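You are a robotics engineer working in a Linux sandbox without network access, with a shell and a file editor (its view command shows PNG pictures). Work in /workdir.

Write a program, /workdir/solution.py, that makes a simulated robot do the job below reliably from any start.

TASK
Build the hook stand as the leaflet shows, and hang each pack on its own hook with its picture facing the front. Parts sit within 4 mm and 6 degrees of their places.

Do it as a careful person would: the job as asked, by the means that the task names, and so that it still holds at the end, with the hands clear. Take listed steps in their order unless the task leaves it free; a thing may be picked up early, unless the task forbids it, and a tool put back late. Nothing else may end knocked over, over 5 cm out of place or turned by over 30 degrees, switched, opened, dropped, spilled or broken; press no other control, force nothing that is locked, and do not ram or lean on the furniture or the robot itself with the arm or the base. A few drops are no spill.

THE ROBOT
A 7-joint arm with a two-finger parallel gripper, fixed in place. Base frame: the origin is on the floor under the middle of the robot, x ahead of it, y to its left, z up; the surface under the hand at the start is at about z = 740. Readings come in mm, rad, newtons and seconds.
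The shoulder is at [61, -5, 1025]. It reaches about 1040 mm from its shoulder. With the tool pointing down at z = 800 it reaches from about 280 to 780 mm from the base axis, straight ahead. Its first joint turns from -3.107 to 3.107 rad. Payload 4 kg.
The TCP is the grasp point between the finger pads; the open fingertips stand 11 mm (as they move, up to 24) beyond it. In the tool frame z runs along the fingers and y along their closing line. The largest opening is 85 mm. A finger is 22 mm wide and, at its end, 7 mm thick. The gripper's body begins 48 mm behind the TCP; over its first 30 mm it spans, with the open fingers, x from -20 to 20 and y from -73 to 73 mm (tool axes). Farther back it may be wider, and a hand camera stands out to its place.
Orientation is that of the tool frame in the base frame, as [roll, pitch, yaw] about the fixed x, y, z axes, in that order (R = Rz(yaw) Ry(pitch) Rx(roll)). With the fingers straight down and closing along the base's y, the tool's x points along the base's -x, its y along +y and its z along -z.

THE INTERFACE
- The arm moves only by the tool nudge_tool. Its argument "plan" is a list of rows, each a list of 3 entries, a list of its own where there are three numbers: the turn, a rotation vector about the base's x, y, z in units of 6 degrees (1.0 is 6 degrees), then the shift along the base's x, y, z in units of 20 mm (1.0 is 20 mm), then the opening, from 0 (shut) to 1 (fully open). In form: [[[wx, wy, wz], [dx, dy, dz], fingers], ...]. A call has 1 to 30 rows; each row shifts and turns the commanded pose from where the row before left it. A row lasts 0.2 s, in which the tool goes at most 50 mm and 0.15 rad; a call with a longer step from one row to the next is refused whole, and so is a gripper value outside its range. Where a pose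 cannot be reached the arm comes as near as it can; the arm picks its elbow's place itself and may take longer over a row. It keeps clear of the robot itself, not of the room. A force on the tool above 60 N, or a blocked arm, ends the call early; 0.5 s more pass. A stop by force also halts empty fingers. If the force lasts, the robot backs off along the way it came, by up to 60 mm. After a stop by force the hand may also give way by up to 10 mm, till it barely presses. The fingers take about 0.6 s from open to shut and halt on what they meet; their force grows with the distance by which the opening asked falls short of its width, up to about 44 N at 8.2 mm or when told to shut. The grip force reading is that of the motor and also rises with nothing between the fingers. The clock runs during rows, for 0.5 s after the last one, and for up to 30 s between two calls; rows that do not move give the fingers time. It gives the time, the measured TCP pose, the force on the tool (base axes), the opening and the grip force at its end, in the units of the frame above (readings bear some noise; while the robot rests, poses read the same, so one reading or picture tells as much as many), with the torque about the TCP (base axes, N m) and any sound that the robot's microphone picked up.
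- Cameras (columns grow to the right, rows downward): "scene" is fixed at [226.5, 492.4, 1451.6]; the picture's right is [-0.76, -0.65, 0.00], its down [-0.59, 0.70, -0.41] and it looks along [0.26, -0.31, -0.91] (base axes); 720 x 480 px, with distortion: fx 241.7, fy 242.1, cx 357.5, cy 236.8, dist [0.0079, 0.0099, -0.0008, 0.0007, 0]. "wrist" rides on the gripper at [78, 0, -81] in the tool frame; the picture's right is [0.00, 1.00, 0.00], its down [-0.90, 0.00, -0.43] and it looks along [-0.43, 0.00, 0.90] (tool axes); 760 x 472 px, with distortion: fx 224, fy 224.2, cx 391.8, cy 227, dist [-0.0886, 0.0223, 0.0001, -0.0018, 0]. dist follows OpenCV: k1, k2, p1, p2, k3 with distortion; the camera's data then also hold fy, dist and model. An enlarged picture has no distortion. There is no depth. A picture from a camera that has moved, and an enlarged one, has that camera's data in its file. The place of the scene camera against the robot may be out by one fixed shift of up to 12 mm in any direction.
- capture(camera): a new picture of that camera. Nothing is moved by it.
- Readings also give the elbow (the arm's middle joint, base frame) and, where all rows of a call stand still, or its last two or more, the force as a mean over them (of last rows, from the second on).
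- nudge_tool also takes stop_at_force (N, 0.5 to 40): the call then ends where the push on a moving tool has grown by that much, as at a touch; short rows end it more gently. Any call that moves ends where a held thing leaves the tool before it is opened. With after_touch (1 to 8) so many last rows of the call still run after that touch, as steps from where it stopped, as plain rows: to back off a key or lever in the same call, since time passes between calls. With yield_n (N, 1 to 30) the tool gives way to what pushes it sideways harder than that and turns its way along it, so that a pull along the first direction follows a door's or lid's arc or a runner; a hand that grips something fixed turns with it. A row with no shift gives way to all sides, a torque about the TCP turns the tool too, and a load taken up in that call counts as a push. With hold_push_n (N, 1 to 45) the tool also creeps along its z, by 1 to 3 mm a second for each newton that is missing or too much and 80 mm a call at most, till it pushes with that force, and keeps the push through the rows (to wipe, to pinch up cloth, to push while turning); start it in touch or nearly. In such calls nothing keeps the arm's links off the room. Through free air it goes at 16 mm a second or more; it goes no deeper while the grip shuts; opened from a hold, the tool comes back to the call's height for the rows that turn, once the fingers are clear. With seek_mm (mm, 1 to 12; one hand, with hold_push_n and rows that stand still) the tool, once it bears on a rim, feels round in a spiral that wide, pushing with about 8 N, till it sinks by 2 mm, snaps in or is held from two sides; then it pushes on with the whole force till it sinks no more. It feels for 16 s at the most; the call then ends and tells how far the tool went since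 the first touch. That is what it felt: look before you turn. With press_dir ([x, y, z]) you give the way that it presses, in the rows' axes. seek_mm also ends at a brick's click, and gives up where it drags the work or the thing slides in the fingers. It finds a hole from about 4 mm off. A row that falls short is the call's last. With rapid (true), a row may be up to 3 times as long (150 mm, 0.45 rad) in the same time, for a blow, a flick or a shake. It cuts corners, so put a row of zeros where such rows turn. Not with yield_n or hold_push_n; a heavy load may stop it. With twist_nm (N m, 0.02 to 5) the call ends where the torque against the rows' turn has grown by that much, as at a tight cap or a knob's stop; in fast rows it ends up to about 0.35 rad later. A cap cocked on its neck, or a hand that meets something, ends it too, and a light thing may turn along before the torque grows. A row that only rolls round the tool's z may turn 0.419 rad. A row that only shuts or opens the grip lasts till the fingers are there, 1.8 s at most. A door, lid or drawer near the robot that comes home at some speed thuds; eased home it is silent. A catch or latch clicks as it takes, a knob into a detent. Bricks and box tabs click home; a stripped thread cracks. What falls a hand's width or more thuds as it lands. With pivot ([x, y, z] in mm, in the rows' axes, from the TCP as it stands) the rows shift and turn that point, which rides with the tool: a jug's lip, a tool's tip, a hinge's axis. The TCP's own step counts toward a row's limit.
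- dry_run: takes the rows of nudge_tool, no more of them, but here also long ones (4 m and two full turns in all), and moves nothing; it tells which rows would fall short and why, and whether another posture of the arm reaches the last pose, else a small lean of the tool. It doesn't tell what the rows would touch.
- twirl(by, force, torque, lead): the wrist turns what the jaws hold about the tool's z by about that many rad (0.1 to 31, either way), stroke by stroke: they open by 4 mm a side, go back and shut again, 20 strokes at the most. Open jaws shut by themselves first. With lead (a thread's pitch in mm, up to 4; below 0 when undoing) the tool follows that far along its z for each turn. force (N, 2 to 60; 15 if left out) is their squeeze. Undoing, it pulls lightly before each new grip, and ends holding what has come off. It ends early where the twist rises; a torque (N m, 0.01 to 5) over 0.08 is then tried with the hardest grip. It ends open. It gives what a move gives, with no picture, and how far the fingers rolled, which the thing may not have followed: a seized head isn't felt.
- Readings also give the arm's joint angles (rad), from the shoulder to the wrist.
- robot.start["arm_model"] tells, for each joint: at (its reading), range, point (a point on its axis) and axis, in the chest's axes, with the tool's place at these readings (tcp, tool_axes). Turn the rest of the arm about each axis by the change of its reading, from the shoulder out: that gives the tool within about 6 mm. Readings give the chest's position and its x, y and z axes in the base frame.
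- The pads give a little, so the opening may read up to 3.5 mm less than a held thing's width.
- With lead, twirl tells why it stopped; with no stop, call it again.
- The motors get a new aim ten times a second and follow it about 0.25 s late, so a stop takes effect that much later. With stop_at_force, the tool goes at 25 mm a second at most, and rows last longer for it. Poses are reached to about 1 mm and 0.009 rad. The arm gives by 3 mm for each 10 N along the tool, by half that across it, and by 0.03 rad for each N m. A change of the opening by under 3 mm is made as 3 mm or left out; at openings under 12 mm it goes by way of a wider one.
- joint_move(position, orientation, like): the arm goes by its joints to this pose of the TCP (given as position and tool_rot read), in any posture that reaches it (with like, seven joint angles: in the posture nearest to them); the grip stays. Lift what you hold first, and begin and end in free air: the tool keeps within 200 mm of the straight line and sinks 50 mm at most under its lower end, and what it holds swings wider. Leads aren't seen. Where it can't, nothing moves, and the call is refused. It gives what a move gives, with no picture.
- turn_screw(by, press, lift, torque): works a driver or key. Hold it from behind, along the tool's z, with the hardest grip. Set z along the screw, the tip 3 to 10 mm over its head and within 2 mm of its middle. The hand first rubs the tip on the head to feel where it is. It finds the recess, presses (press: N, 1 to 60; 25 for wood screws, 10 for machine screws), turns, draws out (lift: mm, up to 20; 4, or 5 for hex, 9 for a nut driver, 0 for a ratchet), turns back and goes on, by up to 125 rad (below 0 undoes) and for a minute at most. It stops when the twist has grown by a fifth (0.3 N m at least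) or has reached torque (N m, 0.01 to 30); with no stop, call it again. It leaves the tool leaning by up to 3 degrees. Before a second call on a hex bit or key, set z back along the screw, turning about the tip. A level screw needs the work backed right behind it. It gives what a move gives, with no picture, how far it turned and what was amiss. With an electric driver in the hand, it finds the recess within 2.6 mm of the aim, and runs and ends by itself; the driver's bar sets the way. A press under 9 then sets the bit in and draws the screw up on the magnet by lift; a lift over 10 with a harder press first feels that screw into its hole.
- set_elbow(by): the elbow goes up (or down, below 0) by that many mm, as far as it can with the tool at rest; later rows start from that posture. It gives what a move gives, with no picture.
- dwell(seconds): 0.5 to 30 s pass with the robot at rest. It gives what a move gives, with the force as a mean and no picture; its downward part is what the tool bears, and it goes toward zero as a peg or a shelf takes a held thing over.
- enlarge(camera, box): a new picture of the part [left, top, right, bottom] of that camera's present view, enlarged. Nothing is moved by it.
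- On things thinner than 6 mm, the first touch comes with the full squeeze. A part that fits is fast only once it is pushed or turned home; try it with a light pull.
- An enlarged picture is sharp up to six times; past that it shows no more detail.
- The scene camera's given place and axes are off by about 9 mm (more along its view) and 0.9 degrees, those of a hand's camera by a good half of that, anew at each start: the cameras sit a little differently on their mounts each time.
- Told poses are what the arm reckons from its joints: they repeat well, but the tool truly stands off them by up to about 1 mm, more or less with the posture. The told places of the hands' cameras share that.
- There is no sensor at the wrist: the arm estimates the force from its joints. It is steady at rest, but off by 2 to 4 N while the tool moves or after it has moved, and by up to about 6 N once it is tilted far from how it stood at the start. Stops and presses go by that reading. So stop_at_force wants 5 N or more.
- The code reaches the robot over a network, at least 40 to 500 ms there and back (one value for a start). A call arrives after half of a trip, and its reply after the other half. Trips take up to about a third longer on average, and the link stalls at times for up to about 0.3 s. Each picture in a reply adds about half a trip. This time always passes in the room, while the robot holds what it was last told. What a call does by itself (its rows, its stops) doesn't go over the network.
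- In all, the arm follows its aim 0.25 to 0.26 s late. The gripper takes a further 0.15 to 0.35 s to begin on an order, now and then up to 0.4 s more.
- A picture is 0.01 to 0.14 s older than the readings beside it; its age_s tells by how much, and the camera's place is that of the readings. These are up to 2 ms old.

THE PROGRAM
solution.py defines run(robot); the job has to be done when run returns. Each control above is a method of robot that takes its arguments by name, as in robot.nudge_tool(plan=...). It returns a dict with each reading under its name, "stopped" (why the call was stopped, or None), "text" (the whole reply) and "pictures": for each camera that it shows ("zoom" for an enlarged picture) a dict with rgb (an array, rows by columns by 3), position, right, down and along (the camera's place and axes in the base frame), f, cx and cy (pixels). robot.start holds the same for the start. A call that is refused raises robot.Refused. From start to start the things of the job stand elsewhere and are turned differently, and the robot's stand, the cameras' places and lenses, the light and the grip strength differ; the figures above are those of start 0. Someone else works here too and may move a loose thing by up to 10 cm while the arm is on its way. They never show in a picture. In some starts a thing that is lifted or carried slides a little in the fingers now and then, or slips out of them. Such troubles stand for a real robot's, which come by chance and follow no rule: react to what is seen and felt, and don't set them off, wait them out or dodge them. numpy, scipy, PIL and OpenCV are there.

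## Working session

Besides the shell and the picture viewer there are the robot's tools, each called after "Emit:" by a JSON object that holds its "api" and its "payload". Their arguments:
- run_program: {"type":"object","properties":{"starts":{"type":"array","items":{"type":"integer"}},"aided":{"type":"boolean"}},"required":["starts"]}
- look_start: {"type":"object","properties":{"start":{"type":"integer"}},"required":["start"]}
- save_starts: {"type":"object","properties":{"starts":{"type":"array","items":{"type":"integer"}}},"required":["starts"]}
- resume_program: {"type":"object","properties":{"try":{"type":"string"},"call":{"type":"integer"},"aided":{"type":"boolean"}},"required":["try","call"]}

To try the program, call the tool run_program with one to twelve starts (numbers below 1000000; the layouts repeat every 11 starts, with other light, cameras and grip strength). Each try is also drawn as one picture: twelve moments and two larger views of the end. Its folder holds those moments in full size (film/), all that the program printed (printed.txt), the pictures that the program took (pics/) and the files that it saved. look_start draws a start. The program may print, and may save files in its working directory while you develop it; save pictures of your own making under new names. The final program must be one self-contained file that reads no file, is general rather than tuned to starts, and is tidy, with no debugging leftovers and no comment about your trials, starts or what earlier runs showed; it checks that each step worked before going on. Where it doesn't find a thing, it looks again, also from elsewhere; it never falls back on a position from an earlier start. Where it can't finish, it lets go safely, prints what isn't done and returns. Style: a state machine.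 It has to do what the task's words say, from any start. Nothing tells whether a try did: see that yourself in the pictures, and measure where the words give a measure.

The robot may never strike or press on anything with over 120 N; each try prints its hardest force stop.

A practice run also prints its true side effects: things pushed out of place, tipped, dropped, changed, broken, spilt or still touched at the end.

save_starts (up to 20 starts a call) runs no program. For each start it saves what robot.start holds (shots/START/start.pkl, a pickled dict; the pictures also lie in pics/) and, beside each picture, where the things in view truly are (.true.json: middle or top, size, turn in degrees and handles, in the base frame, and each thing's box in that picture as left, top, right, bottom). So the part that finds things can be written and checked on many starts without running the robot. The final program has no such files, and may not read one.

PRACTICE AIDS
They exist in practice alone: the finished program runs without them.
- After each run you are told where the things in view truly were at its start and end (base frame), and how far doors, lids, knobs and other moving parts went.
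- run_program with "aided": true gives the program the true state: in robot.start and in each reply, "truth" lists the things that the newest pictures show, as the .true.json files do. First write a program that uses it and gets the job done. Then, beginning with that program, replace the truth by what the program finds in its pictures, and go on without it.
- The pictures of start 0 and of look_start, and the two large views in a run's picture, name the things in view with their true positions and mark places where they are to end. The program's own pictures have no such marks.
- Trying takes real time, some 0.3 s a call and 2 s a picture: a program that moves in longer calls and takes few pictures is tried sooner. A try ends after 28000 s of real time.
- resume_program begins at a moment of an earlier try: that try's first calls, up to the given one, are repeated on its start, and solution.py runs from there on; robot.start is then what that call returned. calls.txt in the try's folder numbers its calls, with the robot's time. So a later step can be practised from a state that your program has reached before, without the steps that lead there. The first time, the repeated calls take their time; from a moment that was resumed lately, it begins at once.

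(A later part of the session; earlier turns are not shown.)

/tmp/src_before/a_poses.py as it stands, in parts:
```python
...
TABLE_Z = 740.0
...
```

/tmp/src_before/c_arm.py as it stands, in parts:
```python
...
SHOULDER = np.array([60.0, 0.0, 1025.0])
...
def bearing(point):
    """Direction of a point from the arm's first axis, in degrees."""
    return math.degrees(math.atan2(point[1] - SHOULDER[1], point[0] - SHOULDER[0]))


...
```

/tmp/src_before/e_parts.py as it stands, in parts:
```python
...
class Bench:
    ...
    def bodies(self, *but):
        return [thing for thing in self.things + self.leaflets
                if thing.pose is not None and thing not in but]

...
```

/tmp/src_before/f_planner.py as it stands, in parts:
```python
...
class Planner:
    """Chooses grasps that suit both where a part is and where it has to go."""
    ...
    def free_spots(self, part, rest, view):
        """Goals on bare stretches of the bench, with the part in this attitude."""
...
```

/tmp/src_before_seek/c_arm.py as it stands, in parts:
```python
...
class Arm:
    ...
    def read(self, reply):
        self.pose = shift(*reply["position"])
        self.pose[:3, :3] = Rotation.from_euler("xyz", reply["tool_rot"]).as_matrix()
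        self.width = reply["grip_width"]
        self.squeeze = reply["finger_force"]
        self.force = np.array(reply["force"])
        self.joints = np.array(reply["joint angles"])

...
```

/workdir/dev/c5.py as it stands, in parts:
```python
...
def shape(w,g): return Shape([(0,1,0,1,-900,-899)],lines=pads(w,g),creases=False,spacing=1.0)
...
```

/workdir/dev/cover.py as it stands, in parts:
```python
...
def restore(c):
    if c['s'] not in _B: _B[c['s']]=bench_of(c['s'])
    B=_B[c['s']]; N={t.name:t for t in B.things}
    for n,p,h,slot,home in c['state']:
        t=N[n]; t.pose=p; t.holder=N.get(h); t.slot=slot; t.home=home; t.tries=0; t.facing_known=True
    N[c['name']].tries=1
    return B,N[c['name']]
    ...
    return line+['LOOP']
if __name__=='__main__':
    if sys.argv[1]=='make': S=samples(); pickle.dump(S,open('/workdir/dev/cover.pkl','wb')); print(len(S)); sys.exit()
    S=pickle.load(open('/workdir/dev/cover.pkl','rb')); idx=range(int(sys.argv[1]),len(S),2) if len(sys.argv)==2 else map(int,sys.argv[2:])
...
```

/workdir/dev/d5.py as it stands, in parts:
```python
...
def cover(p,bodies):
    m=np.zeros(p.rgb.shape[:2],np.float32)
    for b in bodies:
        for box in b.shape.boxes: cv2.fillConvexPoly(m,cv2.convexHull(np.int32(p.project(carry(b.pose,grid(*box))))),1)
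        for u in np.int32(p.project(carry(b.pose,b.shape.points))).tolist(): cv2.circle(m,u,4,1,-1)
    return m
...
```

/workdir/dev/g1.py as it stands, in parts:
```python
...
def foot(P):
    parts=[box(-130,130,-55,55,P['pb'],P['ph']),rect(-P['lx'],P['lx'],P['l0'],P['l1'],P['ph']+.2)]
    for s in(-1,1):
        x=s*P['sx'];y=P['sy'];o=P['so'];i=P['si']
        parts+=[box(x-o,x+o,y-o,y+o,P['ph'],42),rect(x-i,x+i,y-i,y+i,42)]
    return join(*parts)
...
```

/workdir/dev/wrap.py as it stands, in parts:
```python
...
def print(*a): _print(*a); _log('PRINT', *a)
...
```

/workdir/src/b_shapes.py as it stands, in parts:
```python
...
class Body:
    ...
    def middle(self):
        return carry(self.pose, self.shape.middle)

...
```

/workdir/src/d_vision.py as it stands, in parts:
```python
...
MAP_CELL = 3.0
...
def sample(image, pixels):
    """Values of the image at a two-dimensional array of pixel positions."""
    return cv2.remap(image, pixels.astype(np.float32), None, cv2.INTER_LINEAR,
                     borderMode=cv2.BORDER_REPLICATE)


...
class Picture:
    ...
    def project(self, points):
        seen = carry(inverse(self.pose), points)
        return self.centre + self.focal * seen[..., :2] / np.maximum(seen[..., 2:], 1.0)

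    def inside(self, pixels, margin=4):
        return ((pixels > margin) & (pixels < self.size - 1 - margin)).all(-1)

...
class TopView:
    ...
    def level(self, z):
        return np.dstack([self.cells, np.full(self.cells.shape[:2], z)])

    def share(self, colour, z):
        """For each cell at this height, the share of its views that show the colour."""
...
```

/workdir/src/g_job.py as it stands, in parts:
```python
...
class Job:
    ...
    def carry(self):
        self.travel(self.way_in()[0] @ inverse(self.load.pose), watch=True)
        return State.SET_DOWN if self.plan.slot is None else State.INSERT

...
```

```bash
cd /workdir && sleep 200; pgrep -f cover.py | wc -l; cat > dev/covsum.sh <<'E'
cat /tmp/cov?.txt | awk '{k=($3=="crossbar")?$3:($4=="pack"?"pack":$3); r=($3=="crossbar")?$4:$5; c[k" "r]++} END{for(i in c) print i,c[i]}' | sort
E
bash dev/covsum.sh; cat /tmp/cov?.txt | grep -E 'NONE|LOOP|!' | sort -n | cut -c1-170
```

```text
0
crossbar NONE 8
crossbar fit 14
crossbar stop>fit 11
hook NONE 48
hook down>down>down>down>LOOP 13
hook down>down>stop>fit 1
hook fit 18
hook fit!hover 1
hook stop>fit 18
pack NONE 35
pack down>down>down>down>LOOP 3
pack down>stop>fit 29
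pack fit 5
pack stop>fit 27
post NONE 11
post fit 30
post stop>fit 25
8 0 crossbar NONE r512 down [-0.   0.8  0.5] foot [ 1. -9. 27.] near [('foot', 0), ('post 2', 13)] 2s
9 0 hook 3 NONE r508 down [ 0.  1. -0.] foot [27. -6. 47.] near [('foot', 0)] 2s
11 0 hook 3 NONE r522 down [-1.  -0.1  0. ] foot [-59. -21.  21.] near [('foot', 0)] 3s
12 0 hook 2 NONE r433 down [-0.  -0.3  0.9] foot [321. -98.   7.] near [] 2s
14 0 hook 2 NONE r504 down [-1.  -0.1  0. ] foot [  3. -17.  21.] near [('foot', 0)] 2s
15 0 hook 1 NONE r501 down [ 0.  1. -0.] foot [ 37. -11.  47.] near [('foot', 0)] 2s
17 0 hook 1 down>down>down>down>LOOP r396 down [ 0.  1. -0.] foot [ 169. -102.   37.] near [] 10s
18 0 green pack NONE r438 down [0. 1. 0.] foot [ -3. -89.  11.] near [('foot', 6)] 4s
19 0 green pack NONE r541 down [-1. -0. -0.] foot [-117.  -30.   33.] near [('foot', 0)] 4s
20 0 green pack NONE r642 down [-0.  1.  0.] foot [-101.   92.   11.] near [('foot', 9), ('leaf', 17)] 5s
24 0 purple pack down>down>down>down>LOOP r398 down [ 0. -1.  0.] foot [  54. -112.   11.] near [('foot', 6)] 12s
32 1 post 2 NONE r745 down [ 0.9 -0.4  0. ] foot [383.  30.  10.] near [('hook block', 9)] 1s
36 1 hook 3 down>down>down>down>LOOP r512 down [ 0.  1. -0.] foot [ 102. -113.   37.] near [] 11s
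38 1 hook 3 NONE r604 down [-0.  -0.3  0.9] foot [ 48. -13.  17.] near [('foot', 0)] 2s
41 1 hook 2 down>down>down>down>LOOP r573 down [ 0.  1. -0.] foot [157. -62.  37.] near [('foot', 11)] 12s
42 1 hook 1 NONE r645 down [-1.  -0.1  0. ] foot [25. 28. 21.] near [('foot', 0)] 2s
43 1 hook 1 NONE r618 down [-1.  -0.1  0. ] foot [-85.  -7.  21.] near [('foot', 0)] 2s
44 1 hook 1 down>down>down>down>LOOP r647 down [-0.  1. -0.] foot [209.   1.  37.] near [('hook block', 12)] 12s
45 1 green pack NONE r742 down [ 1. -0. -0.] foot [-126.  111.   23.] near [] 2s
46 1 green pack NONE r650 down [-0.  0. -1.] foot [-79.  27.  62.] near [('foot', 0), ('post 1', 15), ('hook 1', 20)] 4s
47 1 green pack NONE r741 down [ 0. -1.  0.] foot [-180.   98.   11.] near [] 2s
48 1 purple pack NONE r612 down [-1. -0. -0.] foot [ 92. -10.  33.] near [('foot', 0), ('green pack', 16)] 4s
49 1 purple pack NONE r642 down [ 0. -0. -1.] foot [-159.    1.   52.] near [('foot', 6)] 4s
50 1 purple pack down>down>down>down>LOOP r503 down [-0. -1.  0.] foot [  57. -116.   11.] near [('foot', 4)] 9s
52 1 blue pack NONE r681 down [0. 1. 0.] foot [-165.   40.   11.] near [('foot', 8), ('post 1', 19)] 2s
61 2 crossbar NONE r620 down [0.  0.9 0.5] foot [37. 23. 27.] near [('foot', 7), ('leaf', 11)] 2s
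63 2 hook 3 NONE r567 down [-0.  -0.3  0.9] foot [116. -32.  17.] near [('foot', 0), ('post 2', 17)] 1s
64 2 hook 3 NONE r608 down [ 1.  -0.1  0. ] foot [-64.  -2.  21.] near [('foot', 0)] 2s
65 2 hook 3 NONE r601 down [-1.  -0.1  0. ] foot [ 6.  1. 21.] near [('foot', 0)] 2s
68 2 hook 2 down>down>down>down>LOOP r608 down [ 0.   0.6 -0.8] foot [15.  9. 39.] near [('foot', 0)] 11s
70 2 hook 1 fit!hover r578 down [-1.  -0.1  0. ] foot [193. -33.  11.] near [('hook block', 20)] 0s
71 2 hook 1 NONE r640 down [ 0.  -0.3  0.9] foot [165.  35.   7.] near [('foot', 15)] 1s
80 2 green pack NONE r642 down [-0.  1. -0.] foot [-53.  35.  21.] near [('foot', 0), ('post 1', 9), ('blue pack', 11)] 2s
81 3 post 1 NONE r677 down [-1.  0.  0.] foot [-335.   63.    8.] near [('hook block', 8), ('hook 1', 20)] 1s
82 3 post 1 NONE r694 down [-0.  1. -0.] foot [-215.  -18.    8.] near [('hook block', 8), ('leaf', 19)] 2s
88 3 crossbar NONE r594 down [ 0.  -0.9  0.4] foot [-18.  38.  26.] near [('foot', 0)] 1s
92 3 hook 3 NONE r594 down [ 1.  -0.1  0. ] foot [-62.  44.  21.] near [('foot', 0), ('post 1', 18)] 2s
94 3 hook 2 NONE r507 down [ 1.  -0.1  0. ] foot [-53. 130.  11.] near [] 2s
95 3 hook 2 NONE r588 down [ 0.  -0.3  0.9] foot [52. 42. 17.] near [('foot', 0)] 2s
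96 3 hook 1 NONE r626 down [ 1.  -0.1  0. ] foot [47.  4. 21.] near [('foot', 0)] 2s
97 3 hook 1 NONE r634 down [ 1.  -0.1  0. ] foot [23. -4. 21.] near [('foot', 0)] 2s
98 3 hook 1 NONE r619 down [-0.  1. -0.] foot [-5. 12. 47.] near [('foot', 0)] 2s
101 3 purple pack NONE r713 down [-1.  0. -0.] foot [ 29. -83.  23.] near [('foot', 5)] 2s
103 3 blue pack NONE r715 down [ 1.  0. -0.] foot [-95. -73.  23.] near [('foot', 5), ('leaf', 13)] 2s
104 3 blue pack NONE r609 down [ 0.  1. -0.] foot [28. 21. 21.] near [('foot', 0), ('purple pack', 14)] 2s
105 3 green pack NONE r718 down [-0.  0. -1.] foot [-63. -81.  52.] near [('foot', 4), ('leaf', 15)] 4s
106 3 green pack NONE r597 down [-0.  1. -0.] foot [20. 34. 21.] near [('foot', 0), ('purple pack', 16)] 3s
107 3 green pack NONE r619 down [ 0. -1.  0.] foot [36. 11. 21.] near [('foot', 0), ('purple pack', 14)] 2s
117 4 hook 3 NONE r474 down [ 1.  -0.1  0. ] foot [120. 111.  11.] near [('foot', 17), ('hook block', 19)] 2s
118 4 hook 3 NONE r583 down [ 0.  -0.3  0.9] foot [23. 34. 17.] near [('foot', 0)] 1s
119 4 hook 3 NONE r491 down [ 0.  1. -0.] foot [107.  79.  37.] near [('foot', 5), ('hook block', 13), ('post 2', 18)] 2s
121 4 hook 2 NONE r558 down [ 0.  1. -0.] foot [59. -4. 47.] near [('foot', 0)] 2s
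122 4 hook 2 NONE r560 down [ 0.  -0.3  0.9] foot [51. 20. 17.] near [('foot', 0)] 1s
124 4 hook 1 NONE r639 down [ 0.   0.6 -0.8] foot [-31.  14.  39.] near [('foot', 0)] 3s
126 4 green pack NONE r725 down [ 0.  1. -0.] foot [ -81. -106.   11.] near [('foot', 12)] 2s
128 4 green pack NONE r731 down [0. 1. 0.] foot [ -62. -162.   11.] near [] 2s
131 4 purple pack down>down>down>down>LOOP r683 down [ 0. -1.  0.] foot [  69. -273.   11.] near [] 25s
140 5 post 2 NONE r692 down [-0.7  0.8 -0. ] foot [ 76. 116.  11.] near [('leaf', 5)] 0s
141 5 crossbar NONE r629 down [-0.  -0.4  0.9] foot [33. 28. 27.] near [('foot', 0)] 1s
144 5 hook 3 NONE r443 down [-0.  -0.3  0.9] foot [ 192. -106.    7.] near [] 2s
145 5 hook 3 down>down>down>down>LOOP r426 down [-0.  1. -0.] foot [ 188. -126.   37.] near [] 24s
148 5 hook 2 NONE r615 down [ 0.  -0.3  0.9] foot [-12. -14.  17.] near [('foot', 0)] 2s
150 5 hook 1 NONE r654 down [ 1.  -0.1  0. ] foot [-63.  -2.  21.] near [('foot', 0), ('post 2', 15)] 2s
155 5 green pack NONE r597 down [-0. -1.  0.] foot [-88. -96.  11.] near [('foot', 16), ('blue pack', 7)] 4s
156 5 blue pack NONE r601 down [ 0.  1. -0.] foot [-146. -155.   11.] near [('purple pack', 1)] 2s
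162 6 post 1 NONE r569 down [-1.  0. -0.] foot [179.  -7.   8.] near [('hook block', 7), ('hook 1', 10), ('hook 2', 7)] 1s
163 6 post 1 NONE r598 down [-0.  1. -0.] foot [155.  20.   8.] near [('foot', 6)] 1s
165 6 post 2 NONE r651 down [0. 1. 0.] foot [-93.  -1.  18.] near [('foot', 0)] 1s
167 6 post 2 NONE r603 down [0. 1. 0.] foot [44.  3. 18.] near [('foot', 0)] 1s
171 6 hook 3 NONE r632 down [ 0.  -0.3  0.9] foot [-1. 19. 17.] near [('foot', 0)] 1s
172 6 hook 3 NONE r641 down [-1.  -0.1  0. ] foot [-4. 27. 21.] near [('foot', 0)] 2s
173 6 hook 3 down>down>down>down>LOOP r464 down [ 0.  1. -0.] foot [ 138. -118.   37.] near [] 20s
174 6 hook 2 NONE r570 down [-0.  -0.3  0.9] foot [ 76. -23.  17.] near [('foot', 0)] 1s
177 6 hook 1 NONE r656 down [-1.  -0.1  0. ] foot [-39.  29.  21.] near [('foot', 0)] 2s
178 6 hook 1 NONE r612 down [-0.   0.6 -0.8] foot [77. 21. 39.] near [('foot', 0), ('post 1', 18)] 4s
179 6 hook 1 NONE r604 down [-1.  -0.1  0. ] foot [ 8. -8. 21.] near [('foot', 0)] 2s
180 6 green pack NONE r674 down [-0. -1.  0.] foot [-195.  -40.   11.] near [('foot', 8)] 2s
181 6 green pack NONE r634 down [ 0.  1. -0.] foot [-16.  16.  21.] near [('foot', 0)] 2s
182 6 green pack NONE r681 down [-0.  1.  0.] foot [-173.  -16.   11.] near [('foot', 10)] 2s
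191 7 post 1 NONE r643 down [ 1. -0. -0.] foot [-298.  128.    8.] near [('hook block', 7)] 1s
194 7 post 2 NONE r715 down [-1.  0. -0.] foot [-316.   49.    8.] near [('hook block', 6)] 1s
195 7 crossbar NONE r567 down [-0. -1. -0.] foot [66. 44. 22.] near [('foot', 3)] 1s
198 7 hook 3 down>down>down>down>LOOP r559 down [-0.  1. -0.] foot [-148.  123.   37.] near [('hook 1', 16)] 8s
201 7 hook 2 NONE r567 down [-0.  1. -0.] foot [-74.  79.  37.] near [('foot', 6)] 1s
202 7 hook 2 NONE r524 down [ 0.  -0.3  0.9] foot [-158.  170.    7.] near [('hook block', 6)] 1s
203 7 hook 2 down>down>down>down>LOOP r562 down [ 1.  -0.1  0. ] foot [-271.  214.   11.] near [('hook block', 2)] 7s
204 7 hook 1 NONE r477 down [ 0.  -0.3  0.9] foot [ 98. 132.   7.] near [] 1s
206 7 hook 1 down>down>down>down>LOOP r546 down [-1.  -0.1  0. ] foot [-255.  221.   11.] near [('hook block', 17)] 10s
209 7 purple pack NONE r608 down [ 0.  0. -1.] foot [94.  1. 62.] near [('foot', 0), ('post 2', 9)] 3s
210 7 blue pack NONE r721 down [-0.  1. -0.] foot [-53. -90.  11.] near [('foot', 6), ('leaf', 3)] 2s
211 7 blue pack NONE r601 down [-0. -1. -0.] foot [55. 11. 21.] near [('foot', 0), ('purple pack', 14)] 2s
213 7 green pack NONE r727 down [ 0. -1.  0.] foot [ -16. -104.   11.] near [('foot', 14), ('leaf', 0)] 3s
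223 8 crossbar NONE r591 down [ 0.  -0.2  1. ] foot [36. 44. 25.] near [('foot', 0)] 1s
225 8 hook 3 down>down>down>down>LOOP r478 down [ 0.  1. -0.] foot [-126.  111.   37.] near [] 9s
227 8 hook 3 NONE r487 down [-0.  -0.3  0.9] foot [-70. 116.   7.] near [] 2s
228 8 hook 2 NONE r611 down [-1.  -0.1  0. ] foot [40. 24. 21.] near [('foot', 0)] 3s
229 8 hook 2 NONE r667 down [ 0.  -0.3  0.9] foot [ 54. -32.  17.] near [('foot', 0)] 2s
231 8 hook 1 NONE r554 down [-1.  -0.1  0. ] foot [-92.  40.  21.] near [('foot', 0)] 2s
232 8 hook 1 NONE r603 down [ 1.  -0.1  0. ] foot [47. 36. 21.] near [('foot', 0)] 2s
233 8 hook 1 NONE r637 down [ 0.  -0.3  0.9] foot [ 10. -17.  17.] near [('foot', 0)] 2s
237 8 blue pack NONE r737 down [-1.  0. -0.] foot [213. -24.  23.] near [('green pack', 7)] 3s
239 8 blue pack NONE r612 down [ 1. -0. -0.] foot [-109.  -22.   33.] near [('foot', 0)] 4s
241 8 green pack NONE r714 down [-0.  1.  0.] foot [187. -14.  11.] near [('foot', 4)] 2s
242 8 green pack NONE r792 down [ 0. -1.  0.] foot [ 194. -101.   11.] near [('leaf', 12)] 2s
245 9 post 1 NONE r679 down [ 0.9 -0.4  0. ] foot [288.  55.  10.] near [('hook block', 2), ('hook 1', 14)] 1s
251 9 crossbar NONE r624 down [ 0. -0.  1.] foot [ -8. -27.  23.] near [('foot', 0), ('leaf', 11)] 1s
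253 9 hook 3 down>down>down>down>LOOP r636 down [-0.   0.6 -0.8] foot [-39. -26.  39.] near [('foot', 0)] 19s
256 9 hook 2 NONE r467 down [-0.  -0.3  0.9] foot [ 199. -150.    7.] near [('hook block', 7)] 1s
257 9 hook 2 down>down>down>down>LOOP r532 down [ 0.  1. -0.] foot [173. -86.  37.] near [] 19s
258 9 hook 1 NONE r674 down [ 1.  -0.1  0. ] foot [-50.  11.  21.] near [('foot', 0)] 1s
259 9 hook 1 NONE r631 down [-0.  -0.3  0.9] foot [90.  5. 17.] near [('foot', 0), ('post 1', 17)] 1s
262 9 green pack NONE r677 down [-0. -1. -0.] foot [-28.  23.  21.] near [('foot', 0)] 3s
263 9 green pack NONE r694 down [-1. -0. -0.] foot [-32.  39.  33.] near [('foot', 0)] 3s
269 9 blue pack NONE r652 down [-1.  0. -0.] foot [-101.  -35.   33.] near [('foot', 0), ('post 2', 11)] 2s
276 10 crossbar NONE r462 down [ 0.   0.9 -0.4] foot [ -55. -119.   16.] near [('blue pack', 9)] 1s
280 10 hook 3 NONE r597 down [-1.  -0.1  0. ] foot [-75.  18.  21.] near [('foot', 0), ('post 1', 16)] 2s
282 10 hook 2 NONE r528 down [ 0.  -0.3  0.9] foot [  2. -30.  17.] near [('foot', 0)] 2s
284 10 hook 2 NONE r439 down [-0.  -0.3  0.9] foot [ 210. -110.    7.] near [('hook block', 3)] 2s
289 10 green pack NONE r597 down [-0.  0. -1.] foot [-75.  18.  62.] near [('foot', 0), ('post 1', 18), ('hook 3', 20)] 4s
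```

```bash
cd /workdir && cat > dev/a3.py <<'E'
exec(open('/workdir/dev/cover.py').read().split("if __name__=='__main__':\n    if sys.argv[1]=='make'")[0])
S=pickle.load(open('/workdir/dev/cover.pkl','rb')); ims=[]
for s in range(11):
    out=[]
    for key in ('post','cross','hook','pack'):
        c=[c for c in S if c['s']==s and key in c['name']][0]; B,part=restore(c); Pl=Planner(B)
        out.append([len(Pl.free_spots(part,r,B.view)) for r in part.kind.rests])
        if key=='post':
            V=B.view; acc=0;n=0
            for p in V.pictures:
                px=p.project(V.level(TABLE_Z)); seen=p.inside(px,0)[...,None]; acc=acc+seen*sample(p.rgb,px).astype(float); n=n+seen
            im=np.uint8(acc/np.maximum(n,1))[:,:,::-1].copy(); w=V.share('wood',TABLE_Z)>0.3
            im[~w]=im[~w]//2+np.uint8([100,0,0])
            for b in B.bodies(part):
                for q in (carry(b.pose,b.shape.points[::3])[:,:2]-V.origin)/MAP_CELL: cv2.circle(im,(int(q[0]),int(q[1])),0,(0,255,255),-1)
            for r in (380,680): cv2.circle(im,tuple(((SHOULDER[:2]-V.origin)/MAP_CELL).astype(int).tolist()),int(r/MAP_CELL),(0,0,255),1)
            a=bearing(B.foot.middle); c0=(B.foot.middle[:2]-V.origin)/MAP_CELL
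            M=cv2.getRotationMatrix2D(tuple(c0.tolist()),a+90,1); M[:,2]+=np.array([190,90])-c0
            im=cv2.warpAffine(im,M,(380,240))[:,::-1].copy(); cv2.putText(im,str(s),(5,20),0,0.7,(255,255,255),2); ims.append(im)
    print(s,out)
ims.append(ims[0]*0); cv2.imwrite('v/a.jpg',np.vstack([np.hstack(ims[i:i+4]) for i in (0,4,8)]))
E
python3 dev/a3.py
```

```text
0 [[46], [16, 66], [63, 65, 64, 62], [60, 32, 32, 63, 63]]
1 [[20], [2, 60], [53, 57, 57, 64], [60, 10, 10, 50, 50]]
2 [[26], [8, 68], [61, 65, 61, 62], [64, 12, 12, 57, 57]]
3 [[4], [0, 64], [28, 34, 31, 68], [60, 8, 8, 27, 27]]
4 [[26], [14, 60], [61, 61, 60, 68], [60, 34, 34, 60, 60]]
5 [[28], [6, 60], [65, 61, 65, 68], [66, 18, 18, 47, 47]]
6 [[0], [0, 68], [42, 47, 47, 60], [64, 0, 0, 24, 24]]
7 [[2], [0, 60], [18, 18, 18, 62], [66, 2, 2, 21, 21]]
8 [[20], [14, 64], [35, 39, 37, 61], [60, 8, 8, 39, 39]]
9 [[24], [4, 68], [58, 63, 60, 60], [64, 26, 26, 60, 60]]
10 [[22], [12, 60], [50, 54, 51, 66], [66, 14, 14, 41, 41]]
```

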